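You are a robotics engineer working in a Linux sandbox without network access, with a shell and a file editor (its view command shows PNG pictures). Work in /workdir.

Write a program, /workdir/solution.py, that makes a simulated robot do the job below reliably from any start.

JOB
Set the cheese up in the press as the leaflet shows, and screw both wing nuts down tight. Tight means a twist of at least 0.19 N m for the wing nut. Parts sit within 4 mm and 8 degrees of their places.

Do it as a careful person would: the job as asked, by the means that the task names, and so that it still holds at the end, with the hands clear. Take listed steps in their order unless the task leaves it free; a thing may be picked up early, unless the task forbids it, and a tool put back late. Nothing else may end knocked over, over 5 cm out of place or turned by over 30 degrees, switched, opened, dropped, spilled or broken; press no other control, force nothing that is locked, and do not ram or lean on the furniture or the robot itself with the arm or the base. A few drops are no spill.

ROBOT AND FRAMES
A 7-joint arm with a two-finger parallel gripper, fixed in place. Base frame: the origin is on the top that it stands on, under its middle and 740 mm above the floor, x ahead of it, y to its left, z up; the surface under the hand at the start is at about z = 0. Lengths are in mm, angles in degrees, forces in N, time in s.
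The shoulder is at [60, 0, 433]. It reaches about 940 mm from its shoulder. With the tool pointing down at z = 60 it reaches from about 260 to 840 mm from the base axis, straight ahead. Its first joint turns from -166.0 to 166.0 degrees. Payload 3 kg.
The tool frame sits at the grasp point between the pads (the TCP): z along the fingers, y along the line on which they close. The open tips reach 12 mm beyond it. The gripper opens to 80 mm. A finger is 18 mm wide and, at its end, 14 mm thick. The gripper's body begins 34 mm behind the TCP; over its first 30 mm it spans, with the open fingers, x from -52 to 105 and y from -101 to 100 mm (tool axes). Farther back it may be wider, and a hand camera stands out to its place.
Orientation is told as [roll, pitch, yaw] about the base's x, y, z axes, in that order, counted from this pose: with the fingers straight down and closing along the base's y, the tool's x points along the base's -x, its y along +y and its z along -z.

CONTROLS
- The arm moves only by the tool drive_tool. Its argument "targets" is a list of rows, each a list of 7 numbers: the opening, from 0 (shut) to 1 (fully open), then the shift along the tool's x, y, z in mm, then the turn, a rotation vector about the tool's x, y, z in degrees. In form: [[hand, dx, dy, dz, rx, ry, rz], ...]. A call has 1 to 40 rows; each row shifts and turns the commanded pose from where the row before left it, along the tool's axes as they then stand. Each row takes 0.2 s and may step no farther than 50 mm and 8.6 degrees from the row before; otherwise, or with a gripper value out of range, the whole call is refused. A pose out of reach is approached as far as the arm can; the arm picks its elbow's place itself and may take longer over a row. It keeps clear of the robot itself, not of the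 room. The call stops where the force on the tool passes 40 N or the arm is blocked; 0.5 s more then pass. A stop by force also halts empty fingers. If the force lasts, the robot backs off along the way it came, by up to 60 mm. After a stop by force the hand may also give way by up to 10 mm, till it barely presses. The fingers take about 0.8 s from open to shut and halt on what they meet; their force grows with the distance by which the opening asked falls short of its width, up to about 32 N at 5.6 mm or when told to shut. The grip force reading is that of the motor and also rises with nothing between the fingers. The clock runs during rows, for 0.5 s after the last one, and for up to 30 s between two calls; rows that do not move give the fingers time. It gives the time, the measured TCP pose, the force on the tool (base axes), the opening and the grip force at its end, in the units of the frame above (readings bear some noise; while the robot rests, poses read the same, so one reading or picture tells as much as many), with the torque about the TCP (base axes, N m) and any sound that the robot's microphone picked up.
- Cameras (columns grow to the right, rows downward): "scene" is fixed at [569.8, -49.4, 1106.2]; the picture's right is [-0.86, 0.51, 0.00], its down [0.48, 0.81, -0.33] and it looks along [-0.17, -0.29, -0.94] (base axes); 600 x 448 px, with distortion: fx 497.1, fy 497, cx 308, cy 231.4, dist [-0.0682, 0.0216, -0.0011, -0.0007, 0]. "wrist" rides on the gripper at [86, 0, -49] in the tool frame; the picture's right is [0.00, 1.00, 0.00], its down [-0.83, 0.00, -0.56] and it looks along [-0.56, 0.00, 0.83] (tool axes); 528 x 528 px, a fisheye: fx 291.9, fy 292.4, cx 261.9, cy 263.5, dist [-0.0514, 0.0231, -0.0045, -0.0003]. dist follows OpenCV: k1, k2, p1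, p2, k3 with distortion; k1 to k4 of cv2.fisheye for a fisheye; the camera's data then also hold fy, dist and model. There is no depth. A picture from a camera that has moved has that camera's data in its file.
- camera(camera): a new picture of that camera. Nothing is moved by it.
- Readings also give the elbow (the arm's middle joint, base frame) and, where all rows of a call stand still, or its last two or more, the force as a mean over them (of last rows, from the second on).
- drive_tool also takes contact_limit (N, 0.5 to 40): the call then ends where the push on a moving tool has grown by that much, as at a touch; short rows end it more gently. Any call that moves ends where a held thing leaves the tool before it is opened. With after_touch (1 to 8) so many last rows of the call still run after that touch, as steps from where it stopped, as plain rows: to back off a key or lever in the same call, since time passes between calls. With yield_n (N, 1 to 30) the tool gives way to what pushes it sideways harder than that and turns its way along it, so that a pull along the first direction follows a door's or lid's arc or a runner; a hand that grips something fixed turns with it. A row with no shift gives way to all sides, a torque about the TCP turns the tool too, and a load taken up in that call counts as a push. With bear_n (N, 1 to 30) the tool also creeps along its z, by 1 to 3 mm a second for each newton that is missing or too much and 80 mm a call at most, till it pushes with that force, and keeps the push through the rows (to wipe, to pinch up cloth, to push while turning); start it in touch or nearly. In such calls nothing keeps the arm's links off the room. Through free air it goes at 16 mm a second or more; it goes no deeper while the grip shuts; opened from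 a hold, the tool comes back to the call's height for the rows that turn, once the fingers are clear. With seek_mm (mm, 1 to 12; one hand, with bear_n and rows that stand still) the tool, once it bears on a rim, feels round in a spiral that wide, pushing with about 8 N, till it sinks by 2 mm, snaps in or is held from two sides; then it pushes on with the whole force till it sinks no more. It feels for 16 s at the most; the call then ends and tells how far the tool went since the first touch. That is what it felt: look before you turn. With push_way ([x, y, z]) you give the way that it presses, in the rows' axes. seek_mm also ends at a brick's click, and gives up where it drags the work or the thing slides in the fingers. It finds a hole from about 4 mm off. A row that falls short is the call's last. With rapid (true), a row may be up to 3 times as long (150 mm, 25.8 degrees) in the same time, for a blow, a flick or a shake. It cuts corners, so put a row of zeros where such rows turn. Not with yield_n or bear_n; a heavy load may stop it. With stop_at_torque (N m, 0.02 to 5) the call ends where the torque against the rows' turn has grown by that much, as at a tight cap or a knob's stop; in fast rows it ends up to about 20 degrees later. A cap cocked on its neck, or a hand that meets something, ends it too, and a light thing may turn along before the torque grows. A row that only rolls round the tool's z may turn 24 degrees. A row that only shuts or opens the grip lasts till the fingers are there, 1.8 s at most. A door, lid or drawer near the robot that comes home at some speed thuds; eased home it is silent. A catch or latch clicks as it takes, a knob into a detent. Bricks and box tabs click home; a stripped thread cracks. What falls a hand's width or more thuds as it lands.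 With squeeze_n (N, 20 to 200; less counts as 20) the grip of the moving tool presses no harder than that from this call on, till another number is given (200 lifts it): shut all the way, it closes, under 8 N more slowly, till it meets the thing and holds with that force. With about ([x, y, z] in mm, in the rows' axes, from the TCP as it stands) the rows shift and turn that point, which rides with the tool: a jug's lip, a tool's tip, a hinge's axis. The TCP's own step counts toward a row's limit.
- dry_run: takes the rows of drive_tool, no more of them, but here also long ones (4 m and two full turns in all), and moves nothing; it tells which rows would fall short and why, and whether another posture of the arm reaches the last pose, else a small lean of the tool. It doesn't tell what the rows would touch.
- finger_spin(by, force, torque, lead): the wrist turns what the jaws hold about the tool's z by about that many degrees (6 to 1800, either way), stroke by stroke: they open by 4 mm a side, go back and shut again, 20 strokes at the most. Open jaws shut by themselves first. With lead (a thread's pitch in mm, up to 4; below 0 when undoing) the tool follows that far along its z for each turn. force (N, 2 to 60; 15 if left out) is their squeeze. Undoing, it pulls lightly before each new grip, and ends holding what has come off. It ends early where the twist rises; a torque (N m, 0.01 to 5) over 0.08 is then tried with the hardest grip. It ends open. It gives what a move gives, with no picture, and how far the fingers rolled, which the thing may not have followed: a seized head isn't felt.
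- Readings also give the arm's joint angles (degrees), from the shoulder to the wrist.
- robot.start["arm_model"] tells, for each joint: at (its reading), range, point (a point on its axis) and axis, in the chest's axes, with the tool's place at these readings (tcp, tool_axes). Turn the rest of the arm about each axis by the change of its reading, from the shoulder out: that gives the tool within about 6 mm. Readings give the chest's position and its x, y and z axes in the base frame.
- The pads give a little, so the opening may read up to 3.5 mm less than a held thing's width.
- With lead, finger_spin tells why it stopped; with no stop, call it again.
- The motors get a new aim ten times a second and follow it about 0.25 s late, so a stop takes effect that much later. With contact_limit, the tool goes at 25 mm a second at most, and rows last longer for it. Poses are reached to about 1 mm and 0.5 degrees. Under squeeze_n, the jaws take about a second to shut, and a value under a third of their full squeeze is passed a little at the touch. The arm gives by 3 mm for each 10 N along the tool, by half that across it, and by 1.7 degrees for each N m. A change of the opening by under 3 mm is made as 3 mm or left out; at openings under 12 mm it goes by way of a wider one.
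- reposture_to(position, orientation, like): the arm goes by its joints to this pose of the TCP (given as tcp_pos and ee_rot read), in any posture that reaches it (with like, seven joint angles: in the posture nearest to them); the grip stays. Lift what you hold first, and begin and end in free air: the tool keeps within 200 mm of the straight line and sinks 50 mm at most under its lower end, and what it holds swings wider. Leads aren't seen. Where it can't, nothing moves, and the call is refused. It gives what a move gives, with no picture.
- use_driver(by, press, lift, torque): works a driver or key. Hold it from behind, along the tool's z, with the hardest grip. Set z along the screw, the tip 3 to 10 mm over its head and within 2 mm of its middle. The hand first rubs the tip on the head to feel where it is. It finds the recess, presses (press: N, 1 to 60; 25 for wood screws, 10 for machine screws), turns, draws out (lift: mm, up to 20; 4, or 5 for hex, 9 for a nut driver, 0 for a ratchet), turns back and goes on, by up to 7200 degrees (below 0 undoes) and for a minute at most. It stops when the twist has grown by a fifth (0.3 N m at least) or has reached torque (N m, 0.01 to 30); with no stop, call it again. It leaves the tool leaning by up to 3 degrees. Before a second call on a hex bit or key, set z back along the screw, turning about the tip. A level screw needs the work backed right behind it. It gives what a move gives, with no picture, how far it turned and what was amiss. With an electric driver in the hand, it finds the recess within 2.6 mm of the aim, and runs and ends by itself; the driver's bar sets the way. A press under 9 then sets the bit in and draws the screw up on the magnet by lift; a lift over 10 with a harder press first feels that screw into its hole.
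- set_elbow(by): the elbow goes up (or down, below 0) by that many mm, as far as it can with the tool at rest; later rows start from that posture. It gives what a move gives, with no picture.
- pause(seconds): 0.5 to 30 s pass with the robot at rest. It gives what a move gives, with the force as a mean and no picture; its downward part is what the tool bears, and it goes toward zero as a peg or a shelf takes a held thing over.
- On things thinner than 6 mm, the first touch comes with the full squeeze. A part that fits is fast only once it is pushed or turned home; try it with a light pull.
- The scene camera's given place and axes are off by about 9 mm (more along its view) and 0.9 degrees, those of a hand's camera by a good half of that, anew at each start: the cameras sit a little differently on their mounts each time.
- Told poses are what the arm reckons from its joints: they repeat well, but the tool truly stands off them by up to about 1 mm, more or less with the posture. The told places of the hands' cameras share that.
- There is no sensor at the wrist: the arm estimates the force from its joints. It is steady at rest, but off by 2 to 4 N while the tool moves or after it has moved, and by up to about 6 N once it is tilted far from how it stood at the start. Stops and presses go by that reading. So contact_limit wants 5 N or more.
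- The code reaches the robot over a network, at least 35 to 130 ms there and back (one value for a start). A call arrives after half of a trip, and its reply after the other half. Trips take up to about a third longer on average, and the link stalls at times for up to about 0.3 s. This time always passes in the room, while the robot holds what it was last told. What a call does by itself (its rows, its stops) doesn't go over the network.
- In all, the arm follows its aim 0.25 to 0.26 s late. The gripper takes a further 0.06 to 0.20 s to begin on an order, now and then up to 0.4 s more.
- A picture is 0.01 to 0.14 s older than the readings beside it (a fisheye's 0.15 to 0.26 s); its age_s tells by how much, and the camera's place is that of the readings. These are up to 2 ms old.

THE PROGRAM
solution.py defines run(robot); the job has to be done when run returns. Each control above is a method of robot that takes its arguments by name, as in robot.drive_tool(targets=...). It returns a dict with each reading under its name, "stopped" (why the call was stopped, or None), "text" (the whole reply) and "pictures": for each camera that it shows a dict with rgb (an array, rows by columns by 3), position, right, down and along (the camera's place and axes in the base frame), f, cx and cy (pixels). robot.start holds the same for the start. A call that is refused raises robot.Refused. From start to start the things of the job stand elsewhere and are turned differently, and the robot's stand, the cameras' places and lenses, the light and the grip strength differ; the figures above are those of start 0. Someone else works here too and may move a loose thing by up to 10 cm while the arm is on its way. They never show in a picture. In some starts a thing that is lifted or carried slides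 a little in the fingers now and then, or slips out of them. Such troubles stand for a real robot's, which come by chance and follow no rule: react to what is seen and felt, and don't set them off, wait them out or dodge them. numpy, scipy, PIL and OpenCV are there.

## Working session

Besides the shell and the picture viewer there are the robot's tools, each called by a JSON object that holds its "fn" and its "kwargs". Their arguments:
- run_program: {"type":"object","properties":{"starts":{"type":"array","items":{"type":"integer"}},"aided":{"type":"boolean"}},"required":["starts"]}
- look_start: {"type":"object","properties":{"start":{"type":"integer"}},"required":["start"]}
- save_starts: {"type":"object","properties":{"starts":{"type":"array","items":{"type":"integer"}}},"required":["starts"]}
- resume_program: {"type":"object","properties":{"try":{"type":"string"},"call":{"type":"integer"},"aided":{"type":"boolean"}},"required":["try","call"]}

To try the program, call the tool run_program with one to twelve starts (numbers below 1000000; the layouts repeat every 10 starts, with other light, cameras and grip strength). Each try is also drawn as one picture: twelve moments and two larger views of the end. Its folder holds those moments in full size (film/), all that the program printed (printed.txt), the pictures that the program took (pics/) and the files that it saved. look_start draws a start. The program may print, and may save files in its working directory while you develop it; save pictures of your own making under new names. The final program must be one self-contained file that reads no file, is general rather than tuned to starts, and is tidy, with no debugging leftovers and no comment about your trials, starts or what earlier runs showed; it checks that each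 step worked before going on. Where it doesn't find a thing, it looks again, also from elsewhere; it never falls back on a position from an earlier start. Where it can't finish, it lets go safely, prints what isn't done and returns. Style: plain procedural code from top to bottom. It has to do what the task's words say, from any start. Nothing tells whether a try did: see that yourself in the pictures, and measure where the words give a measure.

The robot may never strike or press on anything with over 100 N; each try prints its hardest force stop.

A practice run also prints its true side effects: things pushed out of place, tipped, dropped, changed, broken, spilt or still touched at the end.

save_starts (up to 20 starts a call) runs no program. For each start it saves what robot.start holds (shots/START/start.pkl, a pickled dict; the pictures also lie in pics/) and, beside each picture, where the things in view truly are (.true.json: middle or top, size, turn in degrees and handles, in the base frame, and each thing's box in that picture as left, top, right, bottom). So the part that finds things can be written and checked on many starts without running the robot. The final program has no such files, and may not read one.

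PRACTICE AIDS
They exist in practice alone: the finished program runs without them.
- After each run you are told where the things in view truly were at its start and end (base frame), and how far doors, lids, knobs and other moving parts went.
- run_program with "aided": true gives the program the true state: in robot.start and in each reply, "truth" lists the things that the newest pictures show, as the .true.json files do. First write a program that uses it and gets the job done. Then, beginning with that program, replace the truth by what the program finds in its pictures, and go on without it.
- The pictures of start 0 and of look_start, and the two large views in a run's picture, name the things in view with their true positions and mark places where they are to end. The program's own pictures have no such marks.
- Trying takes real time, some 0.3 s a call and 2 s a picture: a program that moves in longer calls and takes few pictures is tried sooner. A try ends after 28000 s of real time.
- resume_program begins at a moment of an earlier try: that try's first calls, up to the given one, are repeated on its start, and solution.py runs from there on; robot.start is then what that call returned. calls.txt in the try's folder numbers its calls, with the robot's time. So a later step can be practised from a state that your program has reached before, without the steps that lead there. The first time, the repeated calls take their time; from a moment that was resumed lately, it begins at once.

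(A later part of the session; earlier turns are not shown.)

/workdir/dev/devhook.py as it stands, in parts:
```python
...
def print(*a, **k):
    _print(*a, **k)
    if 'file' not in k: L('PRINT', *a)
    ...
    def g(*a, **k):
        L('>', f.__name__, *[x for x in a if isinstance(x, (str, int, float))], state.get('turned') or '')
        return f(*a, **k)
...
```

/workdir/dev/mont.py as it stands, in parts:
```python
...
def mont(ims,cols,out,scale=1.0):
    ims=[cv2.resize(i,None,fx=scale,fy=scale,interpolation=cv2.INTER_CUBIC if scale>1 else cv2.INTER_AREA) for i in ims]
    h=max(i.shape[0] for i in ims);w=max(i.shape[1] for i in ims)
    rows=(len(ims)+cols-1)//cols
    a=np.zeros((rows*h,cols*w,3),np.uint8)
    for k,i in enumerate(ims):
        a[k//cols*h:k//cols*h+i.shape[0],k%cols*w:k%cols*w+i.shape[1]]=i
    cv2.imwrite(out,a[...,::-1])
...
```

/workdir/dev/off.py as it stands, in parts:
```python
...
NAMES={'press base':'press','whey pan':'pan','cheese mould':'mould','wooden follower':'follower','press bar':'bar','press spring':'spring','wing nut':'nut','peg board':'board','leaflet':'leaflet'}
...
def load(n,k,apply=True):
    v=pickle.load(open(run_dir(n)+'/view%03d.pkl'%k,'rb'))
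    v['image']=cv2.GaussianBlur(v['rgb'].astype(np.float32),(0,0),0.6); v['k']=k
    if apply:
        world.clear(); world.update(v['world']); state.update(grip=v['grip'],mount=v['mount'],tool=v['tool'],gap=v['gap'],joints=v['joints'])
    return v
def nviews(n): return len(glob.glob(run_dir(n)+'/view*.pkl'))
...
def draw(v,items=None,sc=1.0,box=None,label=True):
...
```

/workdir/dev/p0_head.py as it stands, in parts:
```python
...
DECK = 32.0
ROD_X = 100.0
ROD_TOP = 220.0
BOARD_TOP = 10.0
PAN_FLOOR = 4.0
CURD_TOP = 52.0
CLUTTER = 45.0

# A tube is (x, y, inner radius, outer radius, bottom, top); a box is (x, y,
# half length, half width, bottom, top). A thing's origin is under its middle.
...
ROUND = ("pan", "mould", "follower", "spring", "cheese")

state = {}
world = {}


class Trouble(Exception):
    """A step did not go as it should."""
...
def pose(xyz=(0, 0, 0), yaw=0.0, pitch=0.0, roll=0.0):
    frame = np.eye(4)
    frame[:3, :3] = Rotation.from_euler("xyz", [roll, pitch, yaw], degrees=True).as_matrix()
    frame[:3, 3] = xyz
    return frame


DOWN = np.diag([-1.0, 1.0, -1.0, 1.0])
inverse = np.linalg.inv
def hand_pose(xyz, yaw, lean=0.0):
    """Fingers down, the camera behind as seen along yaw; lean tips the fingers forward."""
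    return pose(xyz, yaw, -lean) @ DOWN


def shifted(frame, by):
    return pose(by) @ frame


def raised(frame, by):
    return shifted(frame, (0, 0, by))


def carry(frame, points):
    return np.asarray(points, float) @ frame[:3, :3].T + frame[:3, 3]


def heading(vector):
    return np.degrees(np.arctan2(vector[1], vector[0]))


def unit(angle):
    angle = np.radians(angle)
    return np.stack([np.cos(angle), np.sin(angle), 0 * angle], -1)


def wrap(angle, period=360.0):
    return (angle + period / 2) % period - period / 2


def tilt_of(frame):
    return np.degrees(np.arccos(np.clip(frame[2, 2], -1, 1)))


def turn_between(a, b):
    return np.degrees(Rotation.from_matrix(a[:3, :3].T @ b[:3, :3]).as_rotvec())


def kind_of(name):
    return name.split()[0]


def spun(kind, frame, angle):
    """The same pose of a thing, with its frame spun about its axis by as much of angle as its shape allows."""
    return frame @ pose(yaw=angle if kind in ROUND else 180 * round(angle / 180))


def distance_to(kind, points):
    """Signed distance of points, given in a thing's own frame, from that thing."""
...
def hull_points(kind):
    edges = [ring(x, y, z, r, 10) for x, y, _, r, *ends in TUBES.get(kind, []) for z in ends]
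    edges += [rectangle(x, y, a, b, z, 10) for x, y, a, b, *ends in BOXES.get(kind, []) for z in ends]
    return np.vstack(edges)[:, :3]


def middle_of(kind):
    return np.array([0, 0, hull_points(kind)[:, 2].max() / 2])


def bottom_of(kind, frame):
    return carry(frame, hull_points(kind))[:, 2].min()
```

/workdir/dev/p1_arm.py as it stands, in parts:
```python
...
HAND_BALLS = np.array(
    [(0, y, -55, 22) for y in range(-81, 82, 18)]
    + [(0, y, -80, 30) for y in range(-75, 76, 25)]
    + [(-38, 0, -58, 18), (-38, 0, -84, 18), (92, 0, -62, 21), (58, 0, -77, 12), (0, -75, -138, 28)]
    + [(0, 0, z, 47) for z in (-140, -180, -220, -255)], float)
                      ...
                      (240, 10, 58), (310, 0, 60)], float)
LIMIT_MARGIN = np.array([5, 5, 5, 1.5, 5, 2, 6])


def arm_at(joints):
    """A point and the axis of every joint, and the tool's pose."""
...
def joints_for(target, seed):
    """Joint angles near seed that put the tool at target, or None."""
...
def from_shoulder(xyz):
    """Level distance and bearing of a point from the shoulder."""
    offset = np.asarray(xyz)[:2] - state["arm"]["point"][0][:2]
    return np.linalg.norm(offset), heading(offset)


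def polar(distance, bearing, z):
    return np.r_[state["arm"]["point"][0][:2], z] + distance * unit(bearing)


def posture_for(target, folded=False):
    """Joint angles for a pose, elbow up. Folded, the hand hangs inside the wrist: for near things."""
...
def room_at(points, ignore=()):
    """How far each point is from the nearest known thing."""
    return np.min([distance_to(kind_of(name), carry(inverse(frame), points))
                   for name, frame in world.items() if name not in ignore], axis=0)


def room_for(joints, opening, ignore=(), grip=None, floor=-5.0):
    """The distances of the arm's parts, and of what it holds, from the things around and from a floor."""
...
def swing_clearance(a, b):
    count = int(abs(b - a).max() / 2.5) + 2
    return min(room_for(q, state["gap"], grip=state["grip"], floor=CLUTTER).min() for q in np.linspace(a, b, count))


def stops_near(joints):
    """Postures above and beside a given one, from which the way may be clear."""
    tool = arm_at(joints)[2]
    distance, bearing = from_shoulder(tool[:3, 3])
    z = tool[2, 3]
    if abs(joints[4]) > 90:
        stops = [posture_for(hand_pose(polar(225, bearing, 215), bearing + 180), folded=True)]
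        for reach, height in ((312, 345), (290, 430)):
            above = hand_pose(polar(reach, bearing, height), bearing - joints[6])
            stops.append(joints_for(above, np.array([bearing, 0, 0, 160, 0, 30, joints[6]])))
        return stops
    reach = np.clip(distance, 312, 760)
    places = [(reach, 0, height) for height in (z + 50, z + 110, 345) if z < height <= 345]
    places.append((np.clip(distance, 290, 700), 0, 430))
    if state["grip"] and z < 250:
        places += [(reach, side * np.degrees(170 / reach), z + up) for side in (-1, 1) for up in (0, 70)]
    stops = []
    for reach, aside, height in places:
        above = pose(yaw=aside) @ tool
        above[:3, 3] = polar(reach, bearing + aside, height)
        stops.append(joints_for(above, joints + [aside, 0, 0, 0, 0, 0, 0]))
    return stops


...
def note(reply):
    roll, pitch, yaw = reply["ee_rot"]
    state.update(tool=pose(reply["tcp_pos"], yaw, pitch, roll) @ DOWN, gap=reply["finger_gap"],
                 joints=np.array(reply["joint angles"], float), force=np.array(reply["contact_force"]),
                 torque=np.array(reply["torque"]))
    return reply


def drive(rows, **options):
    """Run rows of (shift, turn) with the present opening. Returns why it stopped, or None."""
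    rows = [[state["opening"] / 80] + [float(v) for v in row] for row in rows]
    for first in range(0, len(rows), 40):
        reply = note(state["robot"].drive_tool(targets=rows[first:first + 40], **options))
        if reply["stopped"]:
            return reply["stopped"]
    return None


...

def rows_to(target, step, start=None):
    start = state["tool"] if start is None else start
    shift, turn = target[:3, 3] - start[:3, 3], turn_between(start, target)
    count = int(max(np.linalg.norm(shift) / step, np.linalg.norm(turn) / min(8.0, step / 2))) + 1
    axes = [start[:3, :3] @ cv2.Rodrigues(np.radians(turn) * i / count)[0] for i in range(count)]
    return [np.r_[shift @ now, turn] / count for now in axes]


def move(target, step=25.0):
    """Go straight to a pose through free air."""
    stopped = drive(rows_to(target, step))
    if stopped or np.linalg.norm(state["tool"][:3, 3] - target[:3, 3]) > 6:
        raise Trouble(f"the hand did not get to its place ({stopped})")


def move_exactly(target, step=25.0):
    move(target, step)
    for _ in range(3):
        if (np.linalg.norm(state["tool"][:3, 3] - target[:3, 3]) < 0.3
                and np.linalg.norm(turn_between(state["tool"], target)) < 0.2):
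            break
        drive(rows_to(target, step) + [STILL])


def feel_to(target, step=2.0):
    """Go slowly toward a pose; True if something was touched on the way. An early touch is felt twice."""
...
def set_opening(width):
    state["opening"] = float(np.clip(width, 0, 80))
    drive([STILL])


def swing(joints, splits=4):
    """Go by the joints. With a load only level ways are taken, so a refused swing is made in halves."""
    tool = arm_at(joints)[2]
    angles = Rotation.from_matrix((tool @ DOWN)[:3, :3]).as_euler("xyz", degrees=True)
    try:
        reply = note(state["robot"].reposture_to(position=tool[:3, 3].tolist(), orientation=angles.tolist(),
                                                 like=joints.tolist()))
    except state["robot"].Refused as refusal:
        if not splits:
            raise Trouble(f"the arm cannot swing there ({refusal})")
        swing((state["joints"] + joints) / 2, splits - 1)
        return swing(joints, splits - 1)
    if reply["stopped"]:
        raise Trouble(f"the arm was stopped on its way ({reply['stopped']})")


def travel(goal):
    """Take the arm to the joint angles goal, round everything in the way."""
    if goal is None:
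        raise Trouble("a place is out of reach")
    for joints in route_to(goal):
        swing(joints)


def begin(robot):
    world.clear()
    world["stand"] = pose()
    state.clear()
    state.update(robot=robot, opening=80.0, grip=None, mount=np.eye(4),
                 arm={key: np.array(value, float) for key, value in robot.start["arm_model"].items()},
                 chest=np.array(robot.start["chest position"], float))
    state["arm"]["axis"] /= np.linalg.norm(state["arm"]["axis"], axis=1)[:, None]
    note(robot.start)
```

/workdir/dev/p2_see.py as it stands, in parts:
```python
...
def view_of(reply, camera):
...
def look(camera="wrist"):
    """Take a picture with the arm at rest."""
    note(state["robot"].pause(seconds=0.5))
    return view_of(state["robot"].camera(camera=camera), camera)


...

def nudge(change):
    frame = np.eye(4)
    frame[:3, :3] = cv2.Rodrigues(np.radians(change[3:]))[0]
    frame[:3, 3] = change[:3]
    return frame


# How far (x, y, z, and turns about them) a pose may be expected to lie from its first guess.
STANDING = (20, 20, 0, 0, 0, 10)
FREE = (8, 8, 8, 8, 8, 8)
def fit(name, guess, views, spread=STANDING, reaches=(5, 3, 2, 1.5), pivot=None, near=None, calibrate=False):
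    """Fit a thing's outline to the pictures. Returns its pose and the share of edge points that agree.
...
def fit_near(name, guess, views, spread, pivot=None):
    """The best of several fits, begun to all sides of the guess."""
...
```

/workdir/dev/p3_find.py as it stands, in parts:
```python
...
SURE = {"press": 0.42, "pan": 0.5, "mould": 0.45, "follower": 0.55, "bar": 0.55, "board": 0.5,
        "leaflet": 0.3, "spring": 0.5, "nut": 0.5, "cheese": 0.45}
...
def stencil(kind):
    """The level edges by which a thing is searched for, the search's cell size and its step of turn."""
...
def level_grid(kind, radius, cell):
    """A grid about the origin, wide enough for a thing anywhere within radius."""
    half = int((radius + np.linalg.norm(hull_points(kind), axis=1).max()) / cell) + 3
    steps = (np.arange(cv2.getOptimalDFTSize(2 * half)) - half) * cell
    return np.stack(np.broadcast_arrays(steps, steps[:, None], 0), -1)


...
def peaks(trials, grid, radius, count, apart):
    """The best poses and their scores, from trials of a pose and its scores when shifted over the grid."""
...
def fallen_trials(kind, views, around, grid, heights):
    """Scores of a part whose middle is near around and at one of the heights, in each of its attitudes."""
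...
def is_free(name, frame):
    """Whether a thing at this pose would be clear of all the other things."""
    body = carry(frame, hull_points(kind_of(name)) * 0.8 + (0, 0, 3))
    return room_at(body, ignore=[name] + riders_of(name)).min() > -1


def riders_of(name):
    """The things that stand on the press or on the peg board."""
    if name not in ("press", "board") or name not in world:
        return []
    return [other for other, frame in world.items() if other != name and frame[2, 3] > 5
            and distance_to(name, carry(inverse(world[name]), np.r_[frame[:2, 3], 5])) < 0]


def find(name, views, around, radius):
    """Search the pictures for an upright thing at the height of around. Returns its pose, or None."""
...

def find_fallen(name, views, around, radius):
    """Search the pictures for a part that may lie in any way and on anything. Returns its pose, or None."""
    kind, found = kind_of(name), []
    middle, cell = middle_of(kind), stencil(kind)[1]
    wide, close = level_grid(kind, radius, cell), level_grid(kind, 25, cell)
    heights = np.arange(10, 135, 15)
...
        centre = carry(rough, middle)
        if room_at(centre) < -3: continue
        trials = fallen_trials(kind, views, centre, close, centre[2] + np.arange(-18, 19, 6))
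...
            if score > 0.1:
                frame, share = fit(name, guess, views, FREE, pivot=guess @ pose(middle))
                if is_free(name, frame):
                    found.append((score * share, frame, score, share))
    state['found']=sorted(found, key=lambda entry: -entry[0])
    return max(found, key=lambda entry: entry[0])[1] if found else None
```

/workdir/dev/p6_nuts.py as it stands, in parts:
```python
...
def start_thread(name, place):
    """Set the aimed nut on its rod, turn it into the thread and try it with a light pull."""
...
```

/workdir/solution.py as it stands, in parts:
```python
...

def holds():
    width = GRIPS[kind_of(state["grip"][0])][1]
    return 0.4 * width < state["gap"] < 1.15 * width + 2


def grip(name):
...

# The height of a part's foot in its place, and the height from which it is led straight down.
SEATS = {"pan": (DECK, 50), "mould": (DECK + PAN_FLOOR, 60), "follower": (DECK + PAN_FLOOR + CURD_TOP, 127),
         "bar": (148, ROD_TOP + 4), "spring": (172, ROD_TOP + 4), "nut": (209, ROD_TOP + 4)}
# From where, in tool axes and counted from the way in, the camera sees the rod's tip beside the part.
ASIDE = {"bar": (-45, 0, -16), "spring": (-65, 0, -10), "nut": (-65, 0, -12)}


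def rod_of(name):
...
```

```bash
cd /workdir/dev; python3 - <<'EOF'
s=open('p2_see.py').read()
nd='''def nudge(change):
    frame = np.eye(4)
    frame[:3, :3] = cv2.Rodrigues(np.radians(change[3:]))[0]
    frame[:3, 3] = change[:3]
    return frame


'''
assert nd in s
open('p2_see.py','w').write(s.replace(nd,''))
s=open('p0_head.py').read()
s=s.replace('def shifted(frame, by):','''def nudge(change):
    """The pose of a shift and a rotation vector."""
    frame = np.eye(4)
    frame[:3, :3] = cv2.Rodrigues(np.radians(change[3:]))[0]
    frame[:3, 3] = change[:3]
    return frame


def shifted(frame, by):''')
s=s.replace('''def kind_of(name):''','''def distance_between(a, b):
    return np.linalg.norm(a[:3, 3] - b[:3, 3])


def poses_between(a, b, step):
    """The straight way from one pose to another, in even steps."""
    shift, turn = b[:3, 3] - a[:3, 3], turn_between(a, b)
    count = int(max(np.linalg.norm(shift) / step, np.linalg.norm(turn) / min(8.0, step / 2))) + 1
    return [shifted(a @ nudge(np.r_[0, 0, 0, part * turn]), part * shift) for part in np.linspace(0, 1, count + 1)]


def kind_of(name):''')
s=s.replace('''state = {}
world = {}
''','''# The height of a part's foot in its place, and the height from which it is led straight down.
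SEATS = {"pan": (DECK, 50), "mould": (DECK + PAN_FLOOR, 60), "follower": (DECK + PAN_FLOOR + CURD_TOP, 127),
         "bar": (148, ROD_TOP + 4), "spring": (172, ROD_TOP + 4), "nut": (209, ROD_TOP + 4)}

state = {}  # the robot, its last readings and what it holds
world = {}  # the pose of every thing that has been seen and is not in the hand
''')
open('p0_head.py','w').write(s)

s=open('p1_arm.py').read()
a=s.index('def rows_to(target'); b=s.index('def move(target')
s=s[:a]+'''def rows_to(target, step):
    poses = poses_between(state["tool"], target, step)
    return [np.r_[(inverse(a) @ b)[:3, 3], turn_between(a, b)] for a, b in zip(poses, poses[1:])]


'''+s[b:]
s=s.replace('''np.linalg.norm(state["tool"][:3, 3] - target[:3, 3]) > 6''','''distance_between(state["tool"], target) > 6''')
s=s.replace('''        if (np.linalg.norm(state["tool"][:3, 3] - target[:3, 3]) < 0.3
                and np.linalg.norm(turn_between(state["tool"], target)) < 0.2):''','''        if distance_between(state["tool"], target) < 0.3 and np.linalg.norm(turn_between(state["tool"], target)) < 0.2:''')
s=s.replace('''        reply = note(state["robot"].drive_tool(targets=rows[first:first + 40], **options))
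        if reply["stopped"]:
            return reply["stopped"]
    return None
''','''        stopped = note(state["robot"].drive_tool(targets=rows[first:first + 40], **options))["stopped"]
        if state["grip"] and not holds():
            raise Trouble(f"the {kind_of(state['grip'][0])} slipped out of the fingers")
        if stopped:
            return stopped
    return None
''')
s=s.replace('''def drive(rows, **options):''','''def holds():
    return 0.4 * state["width"] < state["gap"] < 1.15 * state["width"] + 2


def drive(rows, **options):''')
a=s.index('def swing(joints'); b=s.index('def travel(goal')
s=s[:a]+'''def swing(goal):
    """Go by the joints, in legs so short that the arm keeps to the planned way."""
    legs = int((abs(goal - state["joints"]) / LONGEST_LEG).max()) + 1
    for joints in np.linspace(state["joints"], goal, legs + 1)[1:]:
        tool = arm_at(joints)[2]
        angles = Rotation.from_matrix((tool @ DOWN)[:3, :3]).as_euler("xyz", degrees=True)
        try:
            reply = state["robot"].reposture_to(position=tool[:3, 3].tolist(), orientation=angles.tolist(),
                                                like=joints.tolist())
        except state["robot"].Refused as refusal:
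            raise Trouble(f"the arm cannot swing there ({refusal})")
        if note(reply)["stopped"]:
            raise Trouble(f"the arm was stopped on its way ({reply['stopped']})")


'''+s[b:]
s=s.replace('''LIMIT_MARGIN = np.array([5, 5, 5, 1.5, 5, 2, 6])
''','''LIMIT_MARGIN = np.array([5, 5, 5, 1.5, 5, 2, 6])
LONGEST_LEG = np.array([25, 25, 25, 25, 25, 25, 90])
''')
s=s.replace('''def stops_near(joints):''','''def way_is_clear(poses):
    """Whether the hand can carry its load straight from each of these poses to the next."""
    joints = state["joints"]
    for a, b in zip(poses, poses[1:]):
        for hand in poses_between(a, b, 20):
            joints = joints_for(hand, joints)
            if joints is None or room_for(joints, state["gap"], grip=state["grip"], floor=0).min() < 6:
                return False
    return True


def stops_near(joints):''')
s=s.replace('''    state.update(robot=robot, opening=80.0, grip=None, mount=np.eye(4),''','''    state.update(robot=robot, opening=80.0, grip=None, mount=np.eye(4), lost={}, turned={},''')
open('p1_arm.py','w').write(s)

s=open('p3_find.py').read()
s=s.replace("hull_points(kind_of(name)) * 0.8 + (0, 0, 3)","hull_points(kind_of(name)) * 0.86 + (0, 0, 3)")
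a=s.index('def find_fallen')
s=s[:a]+'''def find_fallen(name, views, around, radius):
    """Search the pictures for a part that may lie in any way and on anything. Returns its pose, or None."""
    kind, found = kind_of(name), []
    middle, cell = middle_of(kind), stencil(kind)[1]
    wide, close = level_grid(kind, radius, cell), level_grid(kind, 25, cell)
    heights = np.arange(10, max(135, SEATS[kind][0] + 40), 15)
    for rough, _ in peaks(fallen_trials(kind, views, np.r_[around[:2], 30], wide, heights), wide, radius, 6, 25):
        centre = carry(rough, middle)
        trials = fallen_trials(kind, views, centre, close, centre[2] + np.arange(-18, 19, 6))
        for guess, score in peaks(trials, close, 25, 3, 4):
            if score > 0.1:
                frame, share = fit(name, guess, views, FREE, pivot=guess @ pose(middle))
                if is_free(name, frame) and bottom_of(kind, frame) > -8:
                    found.append((score * share, frame, score, share))
    state['found']=sorted(found, key=lambda entry: -entry[0])
    found = [e for e in found if e[3] > SURE[kind] and e[2] > 0.15]
    return max(found, key=lambda entry: entry[0])[1] if found else None


'''
open('p3_find.py','w').write(s)
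EOF
cat > p4_track.py <<'EOF'
# ---------------------------------------------------------------- keeping track

def settle(name, frame):
    """Note an upright thing's new pose; what stands on it has gone along."""
    if name in world:
        frame = spun(kind_of(name), frame, heading(world[name][:3, 0]) - heading(frame[:3, 0]))
        for rider in riders_of(name):
            world[rider] = frame @ inverse(world[name]) @ world[rider]
    world[name] = frame


def recognise(name, views, around, radius):
    frame = find(name, views, around, radius)
    if frame is not None:
        settle(name, frame)
    return frame is not None


def forget(name):
    if name in world:
        state["lost"][name] = world.pop(name)[:3, 3]


def ground_at(place):
    """The height of what a thing at this place would stand on."""
    for name, top in (("board", BOARD_TOP), ("press", DECK)):
        if name in world and distance_to(name, carry(inverse(world[name]), np.r_[place[:2], 5])) < 0:
            return top
    return 0.0


def on_table(place, margin):
    """Whether a place lies among the things on the table, or at most margin outside them."""
    return cv2.pointPolygonTest(state["table"], tuple(place[:2]), True) > -margin


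def look_round(place):
    """Pictures of a place from three sides, each from the lowest spot above it that has room for the arm."""
    distance, bearing = from_shoulder(place)
    views = []
    for turn in (0, 85, 170):
        goals = (posture_for(hand_pose(polar(np.clip(distance, 315, 680), bearing, z), bearing + turn))
                 for z in (210, 250, 290, 330, 380))
        travel(next((q for q in goals if q is not None and swing_clearance(q, q) > 20), None))
        views.append(look())
    return views


def circle_press():
    """Four pictures from above the press that together show the whole work place."""
    middle = pose(world["press"][:3, 3], from_shoulder(world["press"][:3, 3])[1])
    views = []
    for yaw, place in ((0, (20, 40, 320)), (-85, (40, 0, 300)), (90, (-40, 20, 290)), (170, (-70, -20, 290))):
        travel(posture_for(middle @ hand_pose(place, yaw)))
        views.append(look())
    return views


def rise_to(height):
    move(raised(state["tool"], max(0, height - state["tool"][2, 3])))


def find_press():
    """Find the press, and by it the wrist camera's true place. Returns the pictures taken round it."""
    hints = [find("press", [view_of(state["robot"].start, camera)], polar(400, 0, 0), 700)
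             for camera in ("wrist", "scene")]
    rise_to(320)
    places = [hint[:3, 3] for hint in hints if hint is not None] + [polar(450, way, 0) for way in (-20, 30, -60)]
    for place in places:
        distance, bearing = from_shoulder(place)
        travel(posture_for(hand_pose(polar(np.clip(distance, 400, 550), bearing, 340), bearing)))
        frame = find("press", [look()], place, 400)
        if frame is not None:
            world["press"] = spun("press", frame, wrap(from_shoulder(frame[:3, 3])[1] - heading(frame[:3, 0])))
            views = circle_press()
            world["press"], share = fit("press", world["press"], views, reaches=(12, 8, 5, 3, 2, 1.5), calibrate=True)
            if share > 0.6:
                return views
            del world["press"]
            state["mount"] = np.eye(4)
    raise Trouble("the press was not found")


def search_board():
    """Look for the peg board and for the springs and nuts on it."""
    press = world["press"][:3, 3]
    bearing = from_shoulder(press)[1]
    places = [world["board"][:3, 3]] if "board" in world else []
    for place in places + [polar(300, bearing + aside, 0) for aside in (40, -40)]:
        views = look_round(place)
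        if recognise("board", views, place, 250):
            for name in ("spring 1", "spring 2", "nut 1", "nut 2"):
                recognise(name, views, raised(world["board"], BOARD_TOP)[:3, 3], 90)
            return


def survey():
    """Find the press, the parts and the things to keep clear of."""
    views = find_press()
    for name in ("mould", "follower", "pan", "bar", "board", "leaflet"):
        recognise(name, views, world["press"][:3, 3], 600)
    if "leaflet" not in world:
        recognise("leaflet", [look("scene")], world["press"][:3, 3], 600)
    if "bar" in world:
        for name in ("cheese 1", "cheese 2"):
            recognise(name, views, world["bar"][:3, 3], 400)
    search_board()
    state["table"] = cv2.convexHull(np.float32([frame[:2, 3] for frame in world.values()]))


def search_for(name):
    """Look for a part where it was last seen, and then all over the table."""
    kind = kind_of(name)
    last = state["lost"].get(name, world.get("board" if kind in ("spring", "nut") else "press", world["press"])[:3, 3])
    bearing = from_shoulder(world["press"][:3, 3])[1]
    places = [polar(distance, bearing + np.degrees(aside / distance), 0)
              for distance in (280, 500, 720) for aside in (-250, 0, 250)]
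    for place in [last] + sorted(places, key=lambda other: np.linalg.norm(other - last)):
        views = look_round(place)
        if "board" in world and np.linalg.norm(place - world["board"][:3, 3]) < 200:
            recognise("board", views, world["board"][:3, 3], 140)
        frame = find_fallen(name, views, place, 180)
        if frame is not None:
            foot = frame[:3, 3]
            level = ground_at(foot) if foot[2] < ground_at(foot) + 5 else foot[2]
            world[name] = pose((*foot[:2], level), heading(frame[:3, 0])) if tilt_of(frame) < UPRIGHT else frame
            return
    raise Trouble(f"the {kind} was not found")


def is_still_there(name):
    """Look at a part from close by and note its pose. A part that has been moved is forgotten."""
    views, was = [look()], world[name]
    if tilt_of(was) > UPRIGHT or not recognise(name, views, was[:3, 3], 140):
        world[name], share = fit_near(name, was, views, (3, 3, 0, 0, 0, 2), pose(was[:3, 3]))
        if share < 0.75 * SURE[kind_of(name)]:
            forget(name)
            return False
    if distance_between(world[name], was) > 7 or np.linalg.norm(turn_between(world[name], was)) > 10:
        forget(name)
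    return name in world


def check_press(view):
    """The press's pose as this picture shows it. If in doubt, look again from above."""
    was = world["press"]
    frame, share = fit("press", was, [view], (3, 3, 0, 0, 0, 1))
    if share > 0.45 and np.linalg.norm((frame - was) * (100, 0, 0, 1)) < 4:
        return frame
    rise_to(320)
    if not recognise("press", [look()], was[:3, 3], 200):
        raise Trouble("the press is not seen")
    if np.linalg.norm((world["press"] - was) * (100, 0, 0, 1)) > 3:
        raise Trouble("the press has been moved")
    settle("press", was)
    return was


EOF
cat > p5_parts.py <<'EOF'
# ---------------------------------------------------------------- picking up

# How high above its foot a part is gripped, and how wide it is there.
GRIPS = {"pan": (16, 3.6), "mould": (76, 4.6), "follower": (48, 37.2), "bar": (19, 41.8),
         "spring": (26, 23.5), "nut": (16, 20.4)}
RIMS = {"pan": 67.2, "mould": 51.0}
WING_SPAN = 51.0
FINGER_ROOM = 23.0


def lies_flat(kind, frame):
    return kind in ("spring", "nut") and tilt_of(frame) > 55


def grip_width(kind, frame):
    return WING_SPAN if kind == "nut" and lies_flat(kind, frame) else GRIPS[kind][1]


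def grasps(kind, frame):
    """Hand poses in line with a part's axis."""
    centre = np.array([0, 0, GRIPS[kind][0]])
    if kind in RIMS:
        hands = [hand_pose(centre + RIMS[kind] * unit(yaw + side), yaw)
                 for yaw in range(0, 360, 15) for side in (-90, 90)]
    elif kind in ROUND:
        hands = [hand_pose(centre, yaw) for yaw in range(0, 360, 15)]
    else:
        hands = [hand_pose(centre - (38 if kind == "bar" else 0) * unit(yaw), yaw) for yaw in (0, 180)]
    return [frame @ hand for hand in hands]


def awkward_grasps(kind, frame):
    """Lists of hand poses, the better first, that only serve to set a part aside."""
    if lies_flat(kind, frame):
        centre = carry(frame, (0, 0, 19))
        centre[2] = max(centre[2], bottom_of(kind, frame) + 17)
        lists = [[hand_pose(centre, heading(frame[:3, 2]) + turn, lean) for turn in (0, 180) for lean in leans]
                 for leans in ((27, -45), (0,))]
        return [[hand for hand in lists[0] if kind == "spring" or hand[:3, 2] @ frame[:3, 2] < 0.1], lists[1]]
    hands = grasps(kind, frame)
    if kind == "bar":
        return [hands, [hand @ pose((back, 0, 0)) for hand in hands for back in (-108, 32, 67)]]
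    return [hands] + [[hand @ pose(pitch=side * lean) @ pose((0, 0, -short)) for hand in hands for side in (-1, 1)]
                      for lean, short in ((15, 0), (23, 0), (31, 0), (31, 4), (35, 8))]


def roomiest(hands, opening, ignore, top=90, may_fold=False):
    """The hand pose that leaves most room on its way in, with the joint angles at the top of that way."""
    options = []
    for hand, folded in itertools.product(hands, (False, True)):
        if folded and not (may_fold and from_shoulder(hand[:3, 3])[0] < 380):
            continue
        joints, cost = posture_for(hand, folded), 0.0
        for back in (0, top / 2, top):
            joints = None if joints is None else joints_for(hand @ pose((0, 0, -back)), joints)
            room = np.zeros(1) if joints is None else room_for(joints, opening, ignore)
            if room.min() < 2:
                break
            cost += np.exp(-room / 8).sum() + 0.3 * np.exp(-abs(state["arm"]["range"].T - joints) / 8).sum()
        else:
            options.append((cost + abs(joints - state["joints"]).max() / 400, hand, joints))
    return min(options, key=lambda option: option[0])[1:] if options else None


def good_grasp(name, frame, spare=0.0):
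    """A grasp with which a part can be lifted, carried level and put in its place, or None."""
    kind = kind_of(name)
    if tilt_of(frame) > UPRIGHT or distance_to("stand", carry(raised(frame, 70), hull_points(kind))).min() < 15 + spare:
        return None
    return roomiest(grasps(kind, frame), GRIPS[kind][1] + FINGER_ROOM + spare, [name])


def sits_in_hand(view):
    """Measure how the part lies in the hand; False if it is not seen there as it should be."""
    name, offset = state["grip"]
    guess = view["tool"] @ offset
    spread = (0, 2, 4, 4, 5, 0) if name in RIMS else (4, 1, 4, 0, 6, 1)
    frame, share = fit_near(name, guess, [view], spread, view["tool"])
    if name == "nut 1" or name == "nut 2":
        if np.linalg.norm(turn_between(guess, frame)) < 7:
            frame, share = fit_near(name, guess, [view], (4, 1, 4, 0, 0, 1), view["tool"])
    if share < 0.4:
        return False
    state["grip"] = (name, inverse(view["tool"]) @ frame)
    return True


def grip(name):
    """Grip a part after a last look from close by. False if it had to be gripped awkwardly."""
    kind = kind_of(name)
    for _ in range(5):
        if name not in world:
            search_for(name)
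        was = world[name]
        opening = grip_width(kind, was) + FINGER_ROOM
        good = good_grasp(name, was)
        others = (roomiest(hands, opening, [name], may_fold=True) for hands in awkward_grasps(kind, was))
        choice = good or next(filter(None, others), None)
        if not choice:
            raise Trouble(f"the {kind} cannot be reached")
        travel(choice[1])
        if is_still_there(name):
            break
    else:
        raise Trouble(f"the {kind} does not stay where it is seen")
    hand = world[name] @ inverse(was) @ choice[0]
    set_opening(opening)
    move(hand @ pose((0, 0, -50)))
    if feel_to(hand, 5) and distance_between(state["tool"], hand) > 4:
        raise Trouble(f"the fingers met something above the {kind}")
    set_opening(0)
    offset = inverse(state["tool"]) @ world.pop(name)
    if kind == "spring" and offset[2, 2] > 0:
        offset = offset @ pose(2 * middle_of(kind), roll=180)
    state.update(grip=(name, spun(kind, offset, heading(offset[1]) - 90)), width=grip_width(kind, was))
    if not holds() or (good and not sits_in_hand(look())):
        release()
        raise Trouble(f"the fingers did not close well on the {kind}")
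    return bool(good)


def release():
    name, offset = state["grip"]
    world[name], state["grip"] = state["tool"] @ offset, None
    set_opening(state["gap"] + 16)


def standing_hand():
    """The hand's pose with its load on the table at the origin, as nearly upright as the hand's bulk allows."""
    name, offset = state["grip"]
    here = state["tool"] @ offset
    axis = unit(heading(here[:3, 2]) - 90)
    for angle in np.linspace(tilt_of(here), 0, 60):
        frame = nudge(np.r_[0, 0, 0, angle * axis]) @ here
        hand = shifted(frame, (*-frame[:2, 3], -bottom_of(kind_of(name), frame))) @ inverse(offset)
        if (carry(hand, HAND_BALLS[:, :3])[:, 2] - HAND_BALLS[:, 3]).min() > 3:
            break
    return hand


def way_aside():
    """Hand poses that take the held part, low and straight, to the nearest free spot where it can be gripped well."""
    name, offset = state["grip"]
    here, standing = state["tool"] @ offset, standing_hand()
    body = np.vstack([hull_points(kind_of(name)) * scale for scale in (1, 0.6, 0.2)])
    steps = range(-330, 331, 30)
    for x, y, turn in sorted(itertools.product(steps, steps, (0, 35, -35, 90, -90)),
                             key=lambda option: np.hypot(*option[:2]) + 3 * abs(option[2])):
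        spot = here[:3, 3] * (1, 1, 0) + (x, y, 0)
        hand = pose(spot, turn) @ standing
        there = pose(spot, heading((hand @ offset)[:3, 0]))
        if not (345 < from_shoulder(spot)[0] < 730 and on_table(spot, 10) and room_at(carry(there, body)).min() > 20):
            continue
        for lift in (18, 60, 100, 140):
            way = [raised(state["tool"], lift), raised(hand, bottom_of(kind_of(name), here) + lift), raised(hand, 10)]
            if way_is_clear(way):
                if good_grasp(name, there, spare=12) and good_grasp(name, shifted(there, -15 * unit(from_shoulder(spot)[1]))):
                    return way
                break
    raise Trouble(f"there is no free spot for the {kind_of(name)}")


def set_down(depth):
    """Lower what is held until it stands, let go and draw the hand up."""
    name = state["grip"][0]
    feel_to(raised(state["tool"], -depth), 3)
    release()
    foot = world[name][:3, 3]
    world[name] = pose((*foot[:2], ground_at(foot)), heading(world[name][:3, 0]))
    move(raised(state["tool"], 90), 15)


def set_aside():
    """Stand the held part on the table, to grip it anew."""
    up, over, down = way_aside()
    move(up, 6)
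    move(over, 15)
    set_down(distance_between(over, down) + 20)


def pick_up(name):
    """Grip a part well and lift it clear of what is round it."""
    for _ in range(4):
        if grip(name):
            foot = held_height()
            top = max(110 if name == "bar" else 85, SEATS[kind_of(name)][1] + 12 if foot > 20 else 0)
            move(raised(state["tool"], 15), 5)
            return move(raised(state["tool"], max(0, top - foot - 15)), 20)
        set_aside()
    raise Trouble(f"the {kind_of(name)} cannot be gripped well")


# ---------------------------------------------------------------- putting in place

# From where, in tool axes and counted from the way in, the camera sees the rod's tip beside the part.
ASIDE = {"bar": (-45, 0, -16), "spring": (-65, 0, -10), "nut": (-65, 0, -12)}


def rod_of(name):
    """The tip, in the press's frame, of the rod that a part is aimed at."""
    return np.array([ROD_X if name.endswith("1") else -ROD_X, 0, ROD_TOP])


def place_of(name, press, z=0.0, turn=0.0):
    """A part's pose at height z over its place in the press, turned against the press by turn."""
    return press @ pose(rod_of(name) * (kind_of(name) in ("spring", "nut"), 0, 0) + (0, 0, z), turn)


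def hand_for(place, z):
    return raised(place, z) @ inverse(state["grip"][1])


def held_height():
    return (state["tool"] @ state["grip"][1])[2, 3]


def aim(name):
    """Bring the held part exactly above its way in. Returns the pose on the table right under it."""
    kind, press = kind_of(name), world["press"]
    seat, entry = SEATS[kind]
    if kind == "nut":
        turns = [from_shoulder(place_of(name, press)[:3, 3])[1] + 165 - heading(press[:3, 0])]
    else:
        turns = [0] if kind == "bar" else range(0, 360, 15)
    hands = [hand_for(place_of(name, press, turn=turn), seat) for turn in turns]
    choice = roomiest(hands, GRIPS[kind][1] + 16, [], entry - seat + 30)
    if not choice:
        raise Trouble(f"the hand has no room to put the {kind} in")
    turn = next(turn for turn, hand in zip(turns, hands) if hand is choice[0])
    spot = raised(choice[0], entry - seat) @ pose(ASIDE.get(kind, (0, 0, -12)))
    travel(joints_for(raised(spot, 15), choice[1]))
    move(spot)
    view = look()
    if not sits_in_hand(view) or (kind == "nut" and tilt_of(state["tool"] @ state["grip"][1]) > 4):
        raise Trouble(f"the {kind} has turned in the fingers")
    check_press(view)
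    if kind in ASIDE:
        frame, share = fit("press", press, [view], (2, 2, 0, 0, 0, 0), near=rod_of(name))
        press = frame if share > 0.5 else press
    place = place_of(name, press, turn=turn)
    if kind in ("mould", "follower"):
        place[:2, 3] = (place[:2, 3] + world["pan" if kind == "mould" else "mould"][:2, 3]) / 2
    move(hand_for(place, entry + 8))
    move_exactly(hand_for(place, entry))
    return place


def lead_in(name, place):
    """Lower the aimed part to its seat and let it go."""
    kind = kind_of(name)
    seat = SEATS[kind][0]
    if kind in ("bar", "spring") and feel_to(hand_for(place, ROD_TOP - 8), 1.0):
        raise Trouble(f"the {kind} missed its rod")
    feel_to(hand_for(place, seat + 0.5 if kind == "spring" else seat - 4), 3.0)
    if held_height() > seat + {"bar": 30, "spring": 30}.get(kind, 5):
        raise Trouble(f"the {kind} stopped short of its place")
    release()
    move(raised(state["tool"], 110 if kind == "bar" else 100), 20)


def accept(name, frame, press):
    """Whether a part that is seen at frame sits in its place. If so, that is noted."""
    kind = kind_of(name)
    place = place_of(name, press, SEATS[kind][0])
    off = frame[:3, 3] - place[:3, 3]
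    if np.linalg.norm(off[:2]) > (3.5 if kind in RIMS else 6) or abs(off[2]) > 11 or tilt_of(frame) > UPRIGHT:
        return False
    level = frame[2, 3] if kind == "nut" else place[2, 3]
    world[name] = world["press"] @ inverse(press) @ pose((*frame[:2, 3], level), heading(frame[:3, 0]))
    return True


def check_seat(name):
    """Look whether a part that has been let go sits in its place."""
    kind = kind_of(name)
    view = look()
    press = check_press(view)
    guess = pose(place_of(name, press, SEATS[kind][0])[:3, 3], heading(world[name][:3, 0]))
    frame, share = fit_near(name, guess, [view], (3, 3, 5, 0, 0, 0) if kind == "spring" else (5, 5, 3, 2, 2, 1))
    if share < SURE[kind] or not accept(name, frame, press):
        raise Trouble(f"the {kind} is not seen in its place")


def back_off():
    """After a mishap: open the fingers if they have lost their hold, and draw the hand up."""
    note(state["robot"].pause(seconds=0.5))
    if state["grip"] and not holds():
        release()
    rise = SEATS[kind_of(state["grip"][0])][1] + 12 - held_height() if state["grip"] else 60
    if state["grip"] and ground_at(state["tool"][:3, 3]) < DECK:
        rise = 0
    drive(rows_to(raised(state["tool"], np.clip(rise, 0, 90)), 10), contact_limit=20)


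def put_in(name):
    """Fetch a part and put it in its place; after a mishap, look for it and try again."""
    for attempt in range(7):
        try:
            if attempt:
                back_off()
                if state["grip"]:
                    set_aside()
                else:
                    forget(name)
                    search_for(name)
                    if accept(name, world[name], world["press"]):
                        return
            pick_up(name)
            place = aim(name)
            if kind_of(name) == "nut":
                return start_thread(name, place)
            lead_in(name, place)
            return check_seat(name)
        except Trouble as trouble:
            print(f"Mishap: {trouble}.")
    raise Trouble(f"the {kind_of(name)} could not be put in its place")


EOF
python3 - <<'EOF'
s=open('/workdir/dev/p0_head.py').read()
s=s.replace("CLUTTER = 45.0\n","CLUTTER = 45.0\nUPRIGHT = 7.0\n")
open('/workdir/dev/p0_head.py','w').write(s)
EOF
cat > t12.py <<'EOF'
from off import *
def true_pose(v,kind,near):
    c=[o for o in v['truth'] or [] if NAMES.get(o['name'])==kind]
    return min(c,key=lambda o:np.hypot(*(np.array(o['centre'][:2])-near[:2,3]))) if c else None
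if __name__=='__main__':
  rows=[]
  for d in sorted(glob.glob('/workdir/runs/%s_*'%sys.argv[1])):
    for k in range(nviews(d)):
        v=load(d,k)
        if v['tag'] not in ('aim','grip') or not state['grip'] or (len(sys.argv)>2 and kind_of(state['grip'][0]) not in sys.argv[2:]): continue
        n,o=state['grip']; g=v['tool']@o; t=time.time(); kind=kind_of(n)
        ok=sits_in_hand(v); f=v['tool']@state['grip'][1]
        s=fit(n,f,[v],(0,0,0.01,0,0,0),(1.5,))[1]
        sn=fit(n,f,[v],(0,0,0.01,0,0,0),(1.5,),near=(-100,0,24))[1] if n=='bar' else 0
        T=true_pose(v,kind,f); c=carry(f,middle_of(kind))
        rows.append((kind,v['tag'],' '.join(map(str,[d[-2:],k,n,v['tag'],ok,'%.2f %.2f'%(s,sn),'chg',((c-carry(g,middle_of(kind)))@g[:3,:3]).round(1),turn_between(g,f).round(1),'err',((c-T['centre'])@g[:3,:3]).round(1) if T else None,'tilt %.1f'%tilt_of(f),T and T['tilt']]))))
  for r in sorted(rows): print(r[2])
EOF
python3 t12.py 020
```

```text
21 19 bar aim True 0.84 0.66 chg [-1.3  0.1 -5.6] [-0.   7.5  0. ] err [-0.4  0.2  1.5] tilt 7.6 8
21 20 bar aim True 0.79 0.50 chg [-1.   0.2 -4.8] [-0.   3.3 -0. ] err [-1.7 -0.6  2. ] tilt 3.1 3
22 16 bar aim True 0.82 0.73 chg [ 0.5 -0.1  1.3] [-0.  -0.1  0.3] err [0.4 0.7 1.7] tilt 0.1 0
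23 16 bar aim True 0.73 0.65 chg [-0.8 -0.6  1.3] [ 0.  -0.   0.3] err [-0.9  0.   1. ] tilt 0.2 0
24 19 bar aim True 0.80 0.59 chg [-0.2  0.1  1.1] [-0.  -0.2  0.1] err [-0.6  0.6  0.8] tilt 0.1 0
25 16 bar aim True 0.68 0.66 chg [-0.6  0.2  1.5] [-0.  -0.  -0.1] err [-0.1 -0.3  1.3] tilt 0.1 0
26 19 bar aim True 0.74 0.60 chg [ 0.3 -0.5  1.5] [ 0.  -0.2  0. ] err [-0.3 -0.5  0.8] tilt 0.3 0
21 16 follower aim True 0.72 0.00 chg [-0.   0.7  0.6] [ 0.  -0.7  0. ] err [-0.2  0.7  1. ] tilt 0.8 0
22 13 follower aim True 0.78 0.00 chg [-0.1 -0.5  0.4] [ 0. -1. -0.] err [ 0.4 -0.6  0.1] tilt 1.0 0
23 13 follower aim True 0.80 0.00 chg [-0.3 -0.2  0.4] [-0.  -0.6  0. ] err [-0.1 -0.3 -0.1] tilt 0.8 0
24 16 follower aim True 0.78 0.00 chg [-0.3  1.   1. ] [ 0. -1. -0.] err [0.5 0.5 0.6] tilt 1.0 0
25 13 follower aim True 0.78 0.00 chg [-0.3 -0.5  0.7] [-0.  -0.9  0. ] err [0.  0.3 0.7] tilt 0.6 0
26 16 follower aim True 0.80 0.00 chg [0.2 0.5 0.7] [-0.  -0.8  0. ] err [0.7 0.1 0.7] tilt 1.1 0
21 11 mould aim True 0.76 0.00 chg [-0.   1.2 -0.2] [0.3 0.1 0. ] err [-0.6  0.1  0.1] tilt 0.5 0
22 9 mould aim True 0.60 0.00 chg [-0.8  0.2  1.2] [0.9 1.5 0. ] err [-0.8  0.2  1.6] tilt 1.7 0
23 9 mould aim True 0.86 0.00 chg [0.2 1.8 0.6] [ 0.4 -0.3 -0. ] err [0.3 0.9 1.3] tilt 0.8 1
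24 12 mould aim True 0.62 0.00 chg [-0.4  1.9 -0.7] [0.6 0.6 0. ] err [ 0.8  0.6 -0.1] tilt 0.7 0
25 9 mould aim True 0.72 0.00 chg [-0.1 -1.1 -0.3] [-0.6  0.1  0. ] err [-0.4 -0.5 -0.4] tilt 0.5 0
26 10 mould aim True 0.80 0.00 chg [-0.2  0.8  0.1] [ 0.2  0.3 -0. ] err [-0.3  0.2 -0.2] tilt 0.5 0
21 30 nut 1 aim True 0.80 0.00 chg [-1.1  0.6 -2.4] [ 0.   0.  -0.2] err [-0.  -0.4  1. ] tilt 0.2 0
21 32 nut 2 aim True 0.78 0.00 chg [-0.6  0.7  1.2] [ 0.  -0.   0.6] err [0.2 0.1 1.1] tilt 0.5 0
22 26 nut 1 aim True 0.75 0.00 chg [-0.5  0.2  0.8] [-0. -0. -0.] err [-0.1  0.4  0.3] tilt 0.4 0
22 28 nut 2 aim True 0.65 0.00 chg [-0.7 -0.2  1.1] [-0.  -0.  -0.6] err [-0.3 -0.3  0.4] tilt 0.1 0
23 26 nut 1 aim True 0.74 0.00 chg [-0.4  0.2  1.7] [ 0.   0.  -0.1] err [-0.1  0.6  0.6] tilt 0.1 0
23 28 nut 2 aim True 0.71 0.00 chg [ 0.3 -0.1  1.7] [ 0.  -0.   0.1] err [-0.1  0.6  1.2] tilt 0.1 0
24 29 nut 1 aim True 0.70 0.00 chg [-1.1 -0.9  1.3] [-0.  -0.  -0.1] err [-0.8 -0.2  1.4] tilt 0.1 0
24 31 nut 2 aim True 0.67 0.00 chg [ 0.2 -0.7  0.9] [ 0.  -0.   0.1] err [-0.7  0.2  0.7] tilt 0.1 0
25 26 nut 1 aim True 0.77 0.00 chg [-1.1  0.   1.2] [0.  0.  0.1] err [-0.6 -0.2  0.1] tilt 0.2 0
25 28 nut 2 aim True 0.81 0.00 chg [-0.5  0.2  0.9] [-0.   0.   0.1] err [-0.4 -0.4  0.7] tilt 0.4 0
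26 29 nut 1 aim True 0.74 0.00 chg [-1.1 -0.6  1.4] [0.  0.  1.8] err [-0.8  0.8  0.8] tilt 0.1 0
26 31 nut 2 aim True 0.83 0.00 chg [-1.7  0.6  1.8] [-0.  -0.   0.4] err [-1.   0.6  1.3] tilt 0.3 1
21 8 pan aim True 0.52 0.00 chg [-0.1  1.  -1.2] [3.1 1.3 0. ] err [-1.2 -1.1  2.5] tilt 3.5 3
22 6 pan aim True 0.63 0.00 chg [ 0.1 -0.8 -2.8] [-3.  -0.1 -0.1] err [0.  0.6 0.8] tilt 3.3 3
23 6 pan aim True 0.64 0.00 chg [ 0.1 -0.7 -3. ] [-3.7  0.1 -0.1] err [-0.4  0.2  1.5] tilt 3.8 4
24 7 pan aim True 0.78 0.00 chg [ 0.2  1.  -1.9] [ 2.4 -1.3  0. ] err [ 2.4 -0.4  1.2] tilt 2.5 3
25 6 pan aim True 0.57 0.00 chg [ 0.3 -1.1 -3. ] [-4.5 -0.5 -0.2] err [-1.3  0.4  1.3] tilt 4.7 4
26 7 pan aim True 0.56 0.00 chg [-0.   1.  -3.7] [ 4.4  0.  -0. ] err [-2.3 -0.3  1.2] tilt 4.4 4
21 24 spring 1 aim True 0.74 0.00 chg [-1.2  0.2  0.9] [-0.  -1.4 -0. ] err [-0.3 -0.6  1.6] tilt 1.5 0
21 27 spring 2 aim True 0.69 0.00 chg [ 0.  -0.5  0.8] [-0.  -1.4  0. ] err [0.6 0.1 1.4] tilt 1.4 1
22 20 spring 1 aim True 0.65 0.00 chg [ 0.4 -0.2  1.3] [ 0.  -1.3 -0. ] err [0.6 0.3 1. ] tilt 1.2 0
22 23 spring 2 aim True 0.54 0.00 chg [ 3.6  1.2 -0.6] [ 0.  -1.4  0. ] err [ 4.4  1.  -0.5] tilt 1.4 0
23 20 spring 1 aim True 0.75 0.00 chg [-1.9  0.3  1.1] [ 0.  -1.1  0. ] err [-0.2  0.2  1.2] tilt 1.0 0
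23 23 spring 2 aim True 0.71 0.00 chg [-1.1 -0.   1.1] [ 0.  -0.5  0. ] err [-0.4 -0.   0.9] tilt 0.7 0
24 23 spring 1 aim True 0.62 0.00 chg [-0.2  0.5  0.7] [ 0.  -1.5  0. ] err [-0.2  0.4  1.5] tilt 1.7 0
24 26 spring 2 aim True 0.69 0.00 chg [-0.9 -0.6  1.2] [-0. -1.  0.] err [-0.7 -0.7  1.1] tilt 0.7 0
25 20 spring 1 aim True 0.68 0.00 chg [-0.2  0.8  1.1] [-0.   0.2  0. ] err [0.4 0.6 1.2] tilt 0.4 0
25 23 spring 2 aim True 0.60 0.00 chg [-0.9  0.7  1.1] [ 0.   0.3 -0. ] err [-0.   1.   1.1] tilt 0.5 0
26 23 spring 1 aim True 0.71 0.00 chg [-0.5  0.5  1.5] [ 0. -1.  0.] err [ 0.2 -0.   0.8] tilt 0.9 0
26 26 spring 2 aim True 0.69 0.00 chg [-1.  -0.9  1.2] [-0.  -1.1  0. ] err [-0.5 -0.3  1.5] tilt 1.2 0
```

```bash
cd /workdir/dev; cat > t16.py <<'EOF'
from t12 import *
ims=[]
for st,k in ((22,23),(22,20),(21,8),(24,7),(26,7),(23,6)):
    v=load('/workdir/runs/020_start%d'%st,k); n,o=state['grip']
    g=v['tool']@o
    if n=='pan':
        f,s=fit_near(n,g,[v],(4,2,4,4,5,0),v['tool']); T=true_pose(v,'pan',f)
        print(st,s,((carry(f,middle_of('pan'))-T['centre'])@g[:3,:3]).round(1),turn_between(g,f))
        ims.append(draw(v,{n:f},1.0))
    else:
        sits_in_hand(v); f=v['tool']@state['grip'][1]
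        ims.append(draw(v,{n:f},3.0,box=(176,60,352,236)))
mont(ims,3,'/workdir/v/a.png')
EOF
python3 t16.py
```

```text
21 0.6132075471698113 [ 1.9 -1.7 -0.5] [ 2.84 -0.37  0.1 ]
24 0.7558139534883721 [ 2.3 -0.4  1.3] [ 2.44 -1.32  0.02]
26 0.6237623762376238 [ 1.2 -1.  -0.4] [3.5  0.02 0.12]
23 0.6915887850467289 [ 1.9  1.4 -0.3] [-3.05 -0.52 -0.11]
```

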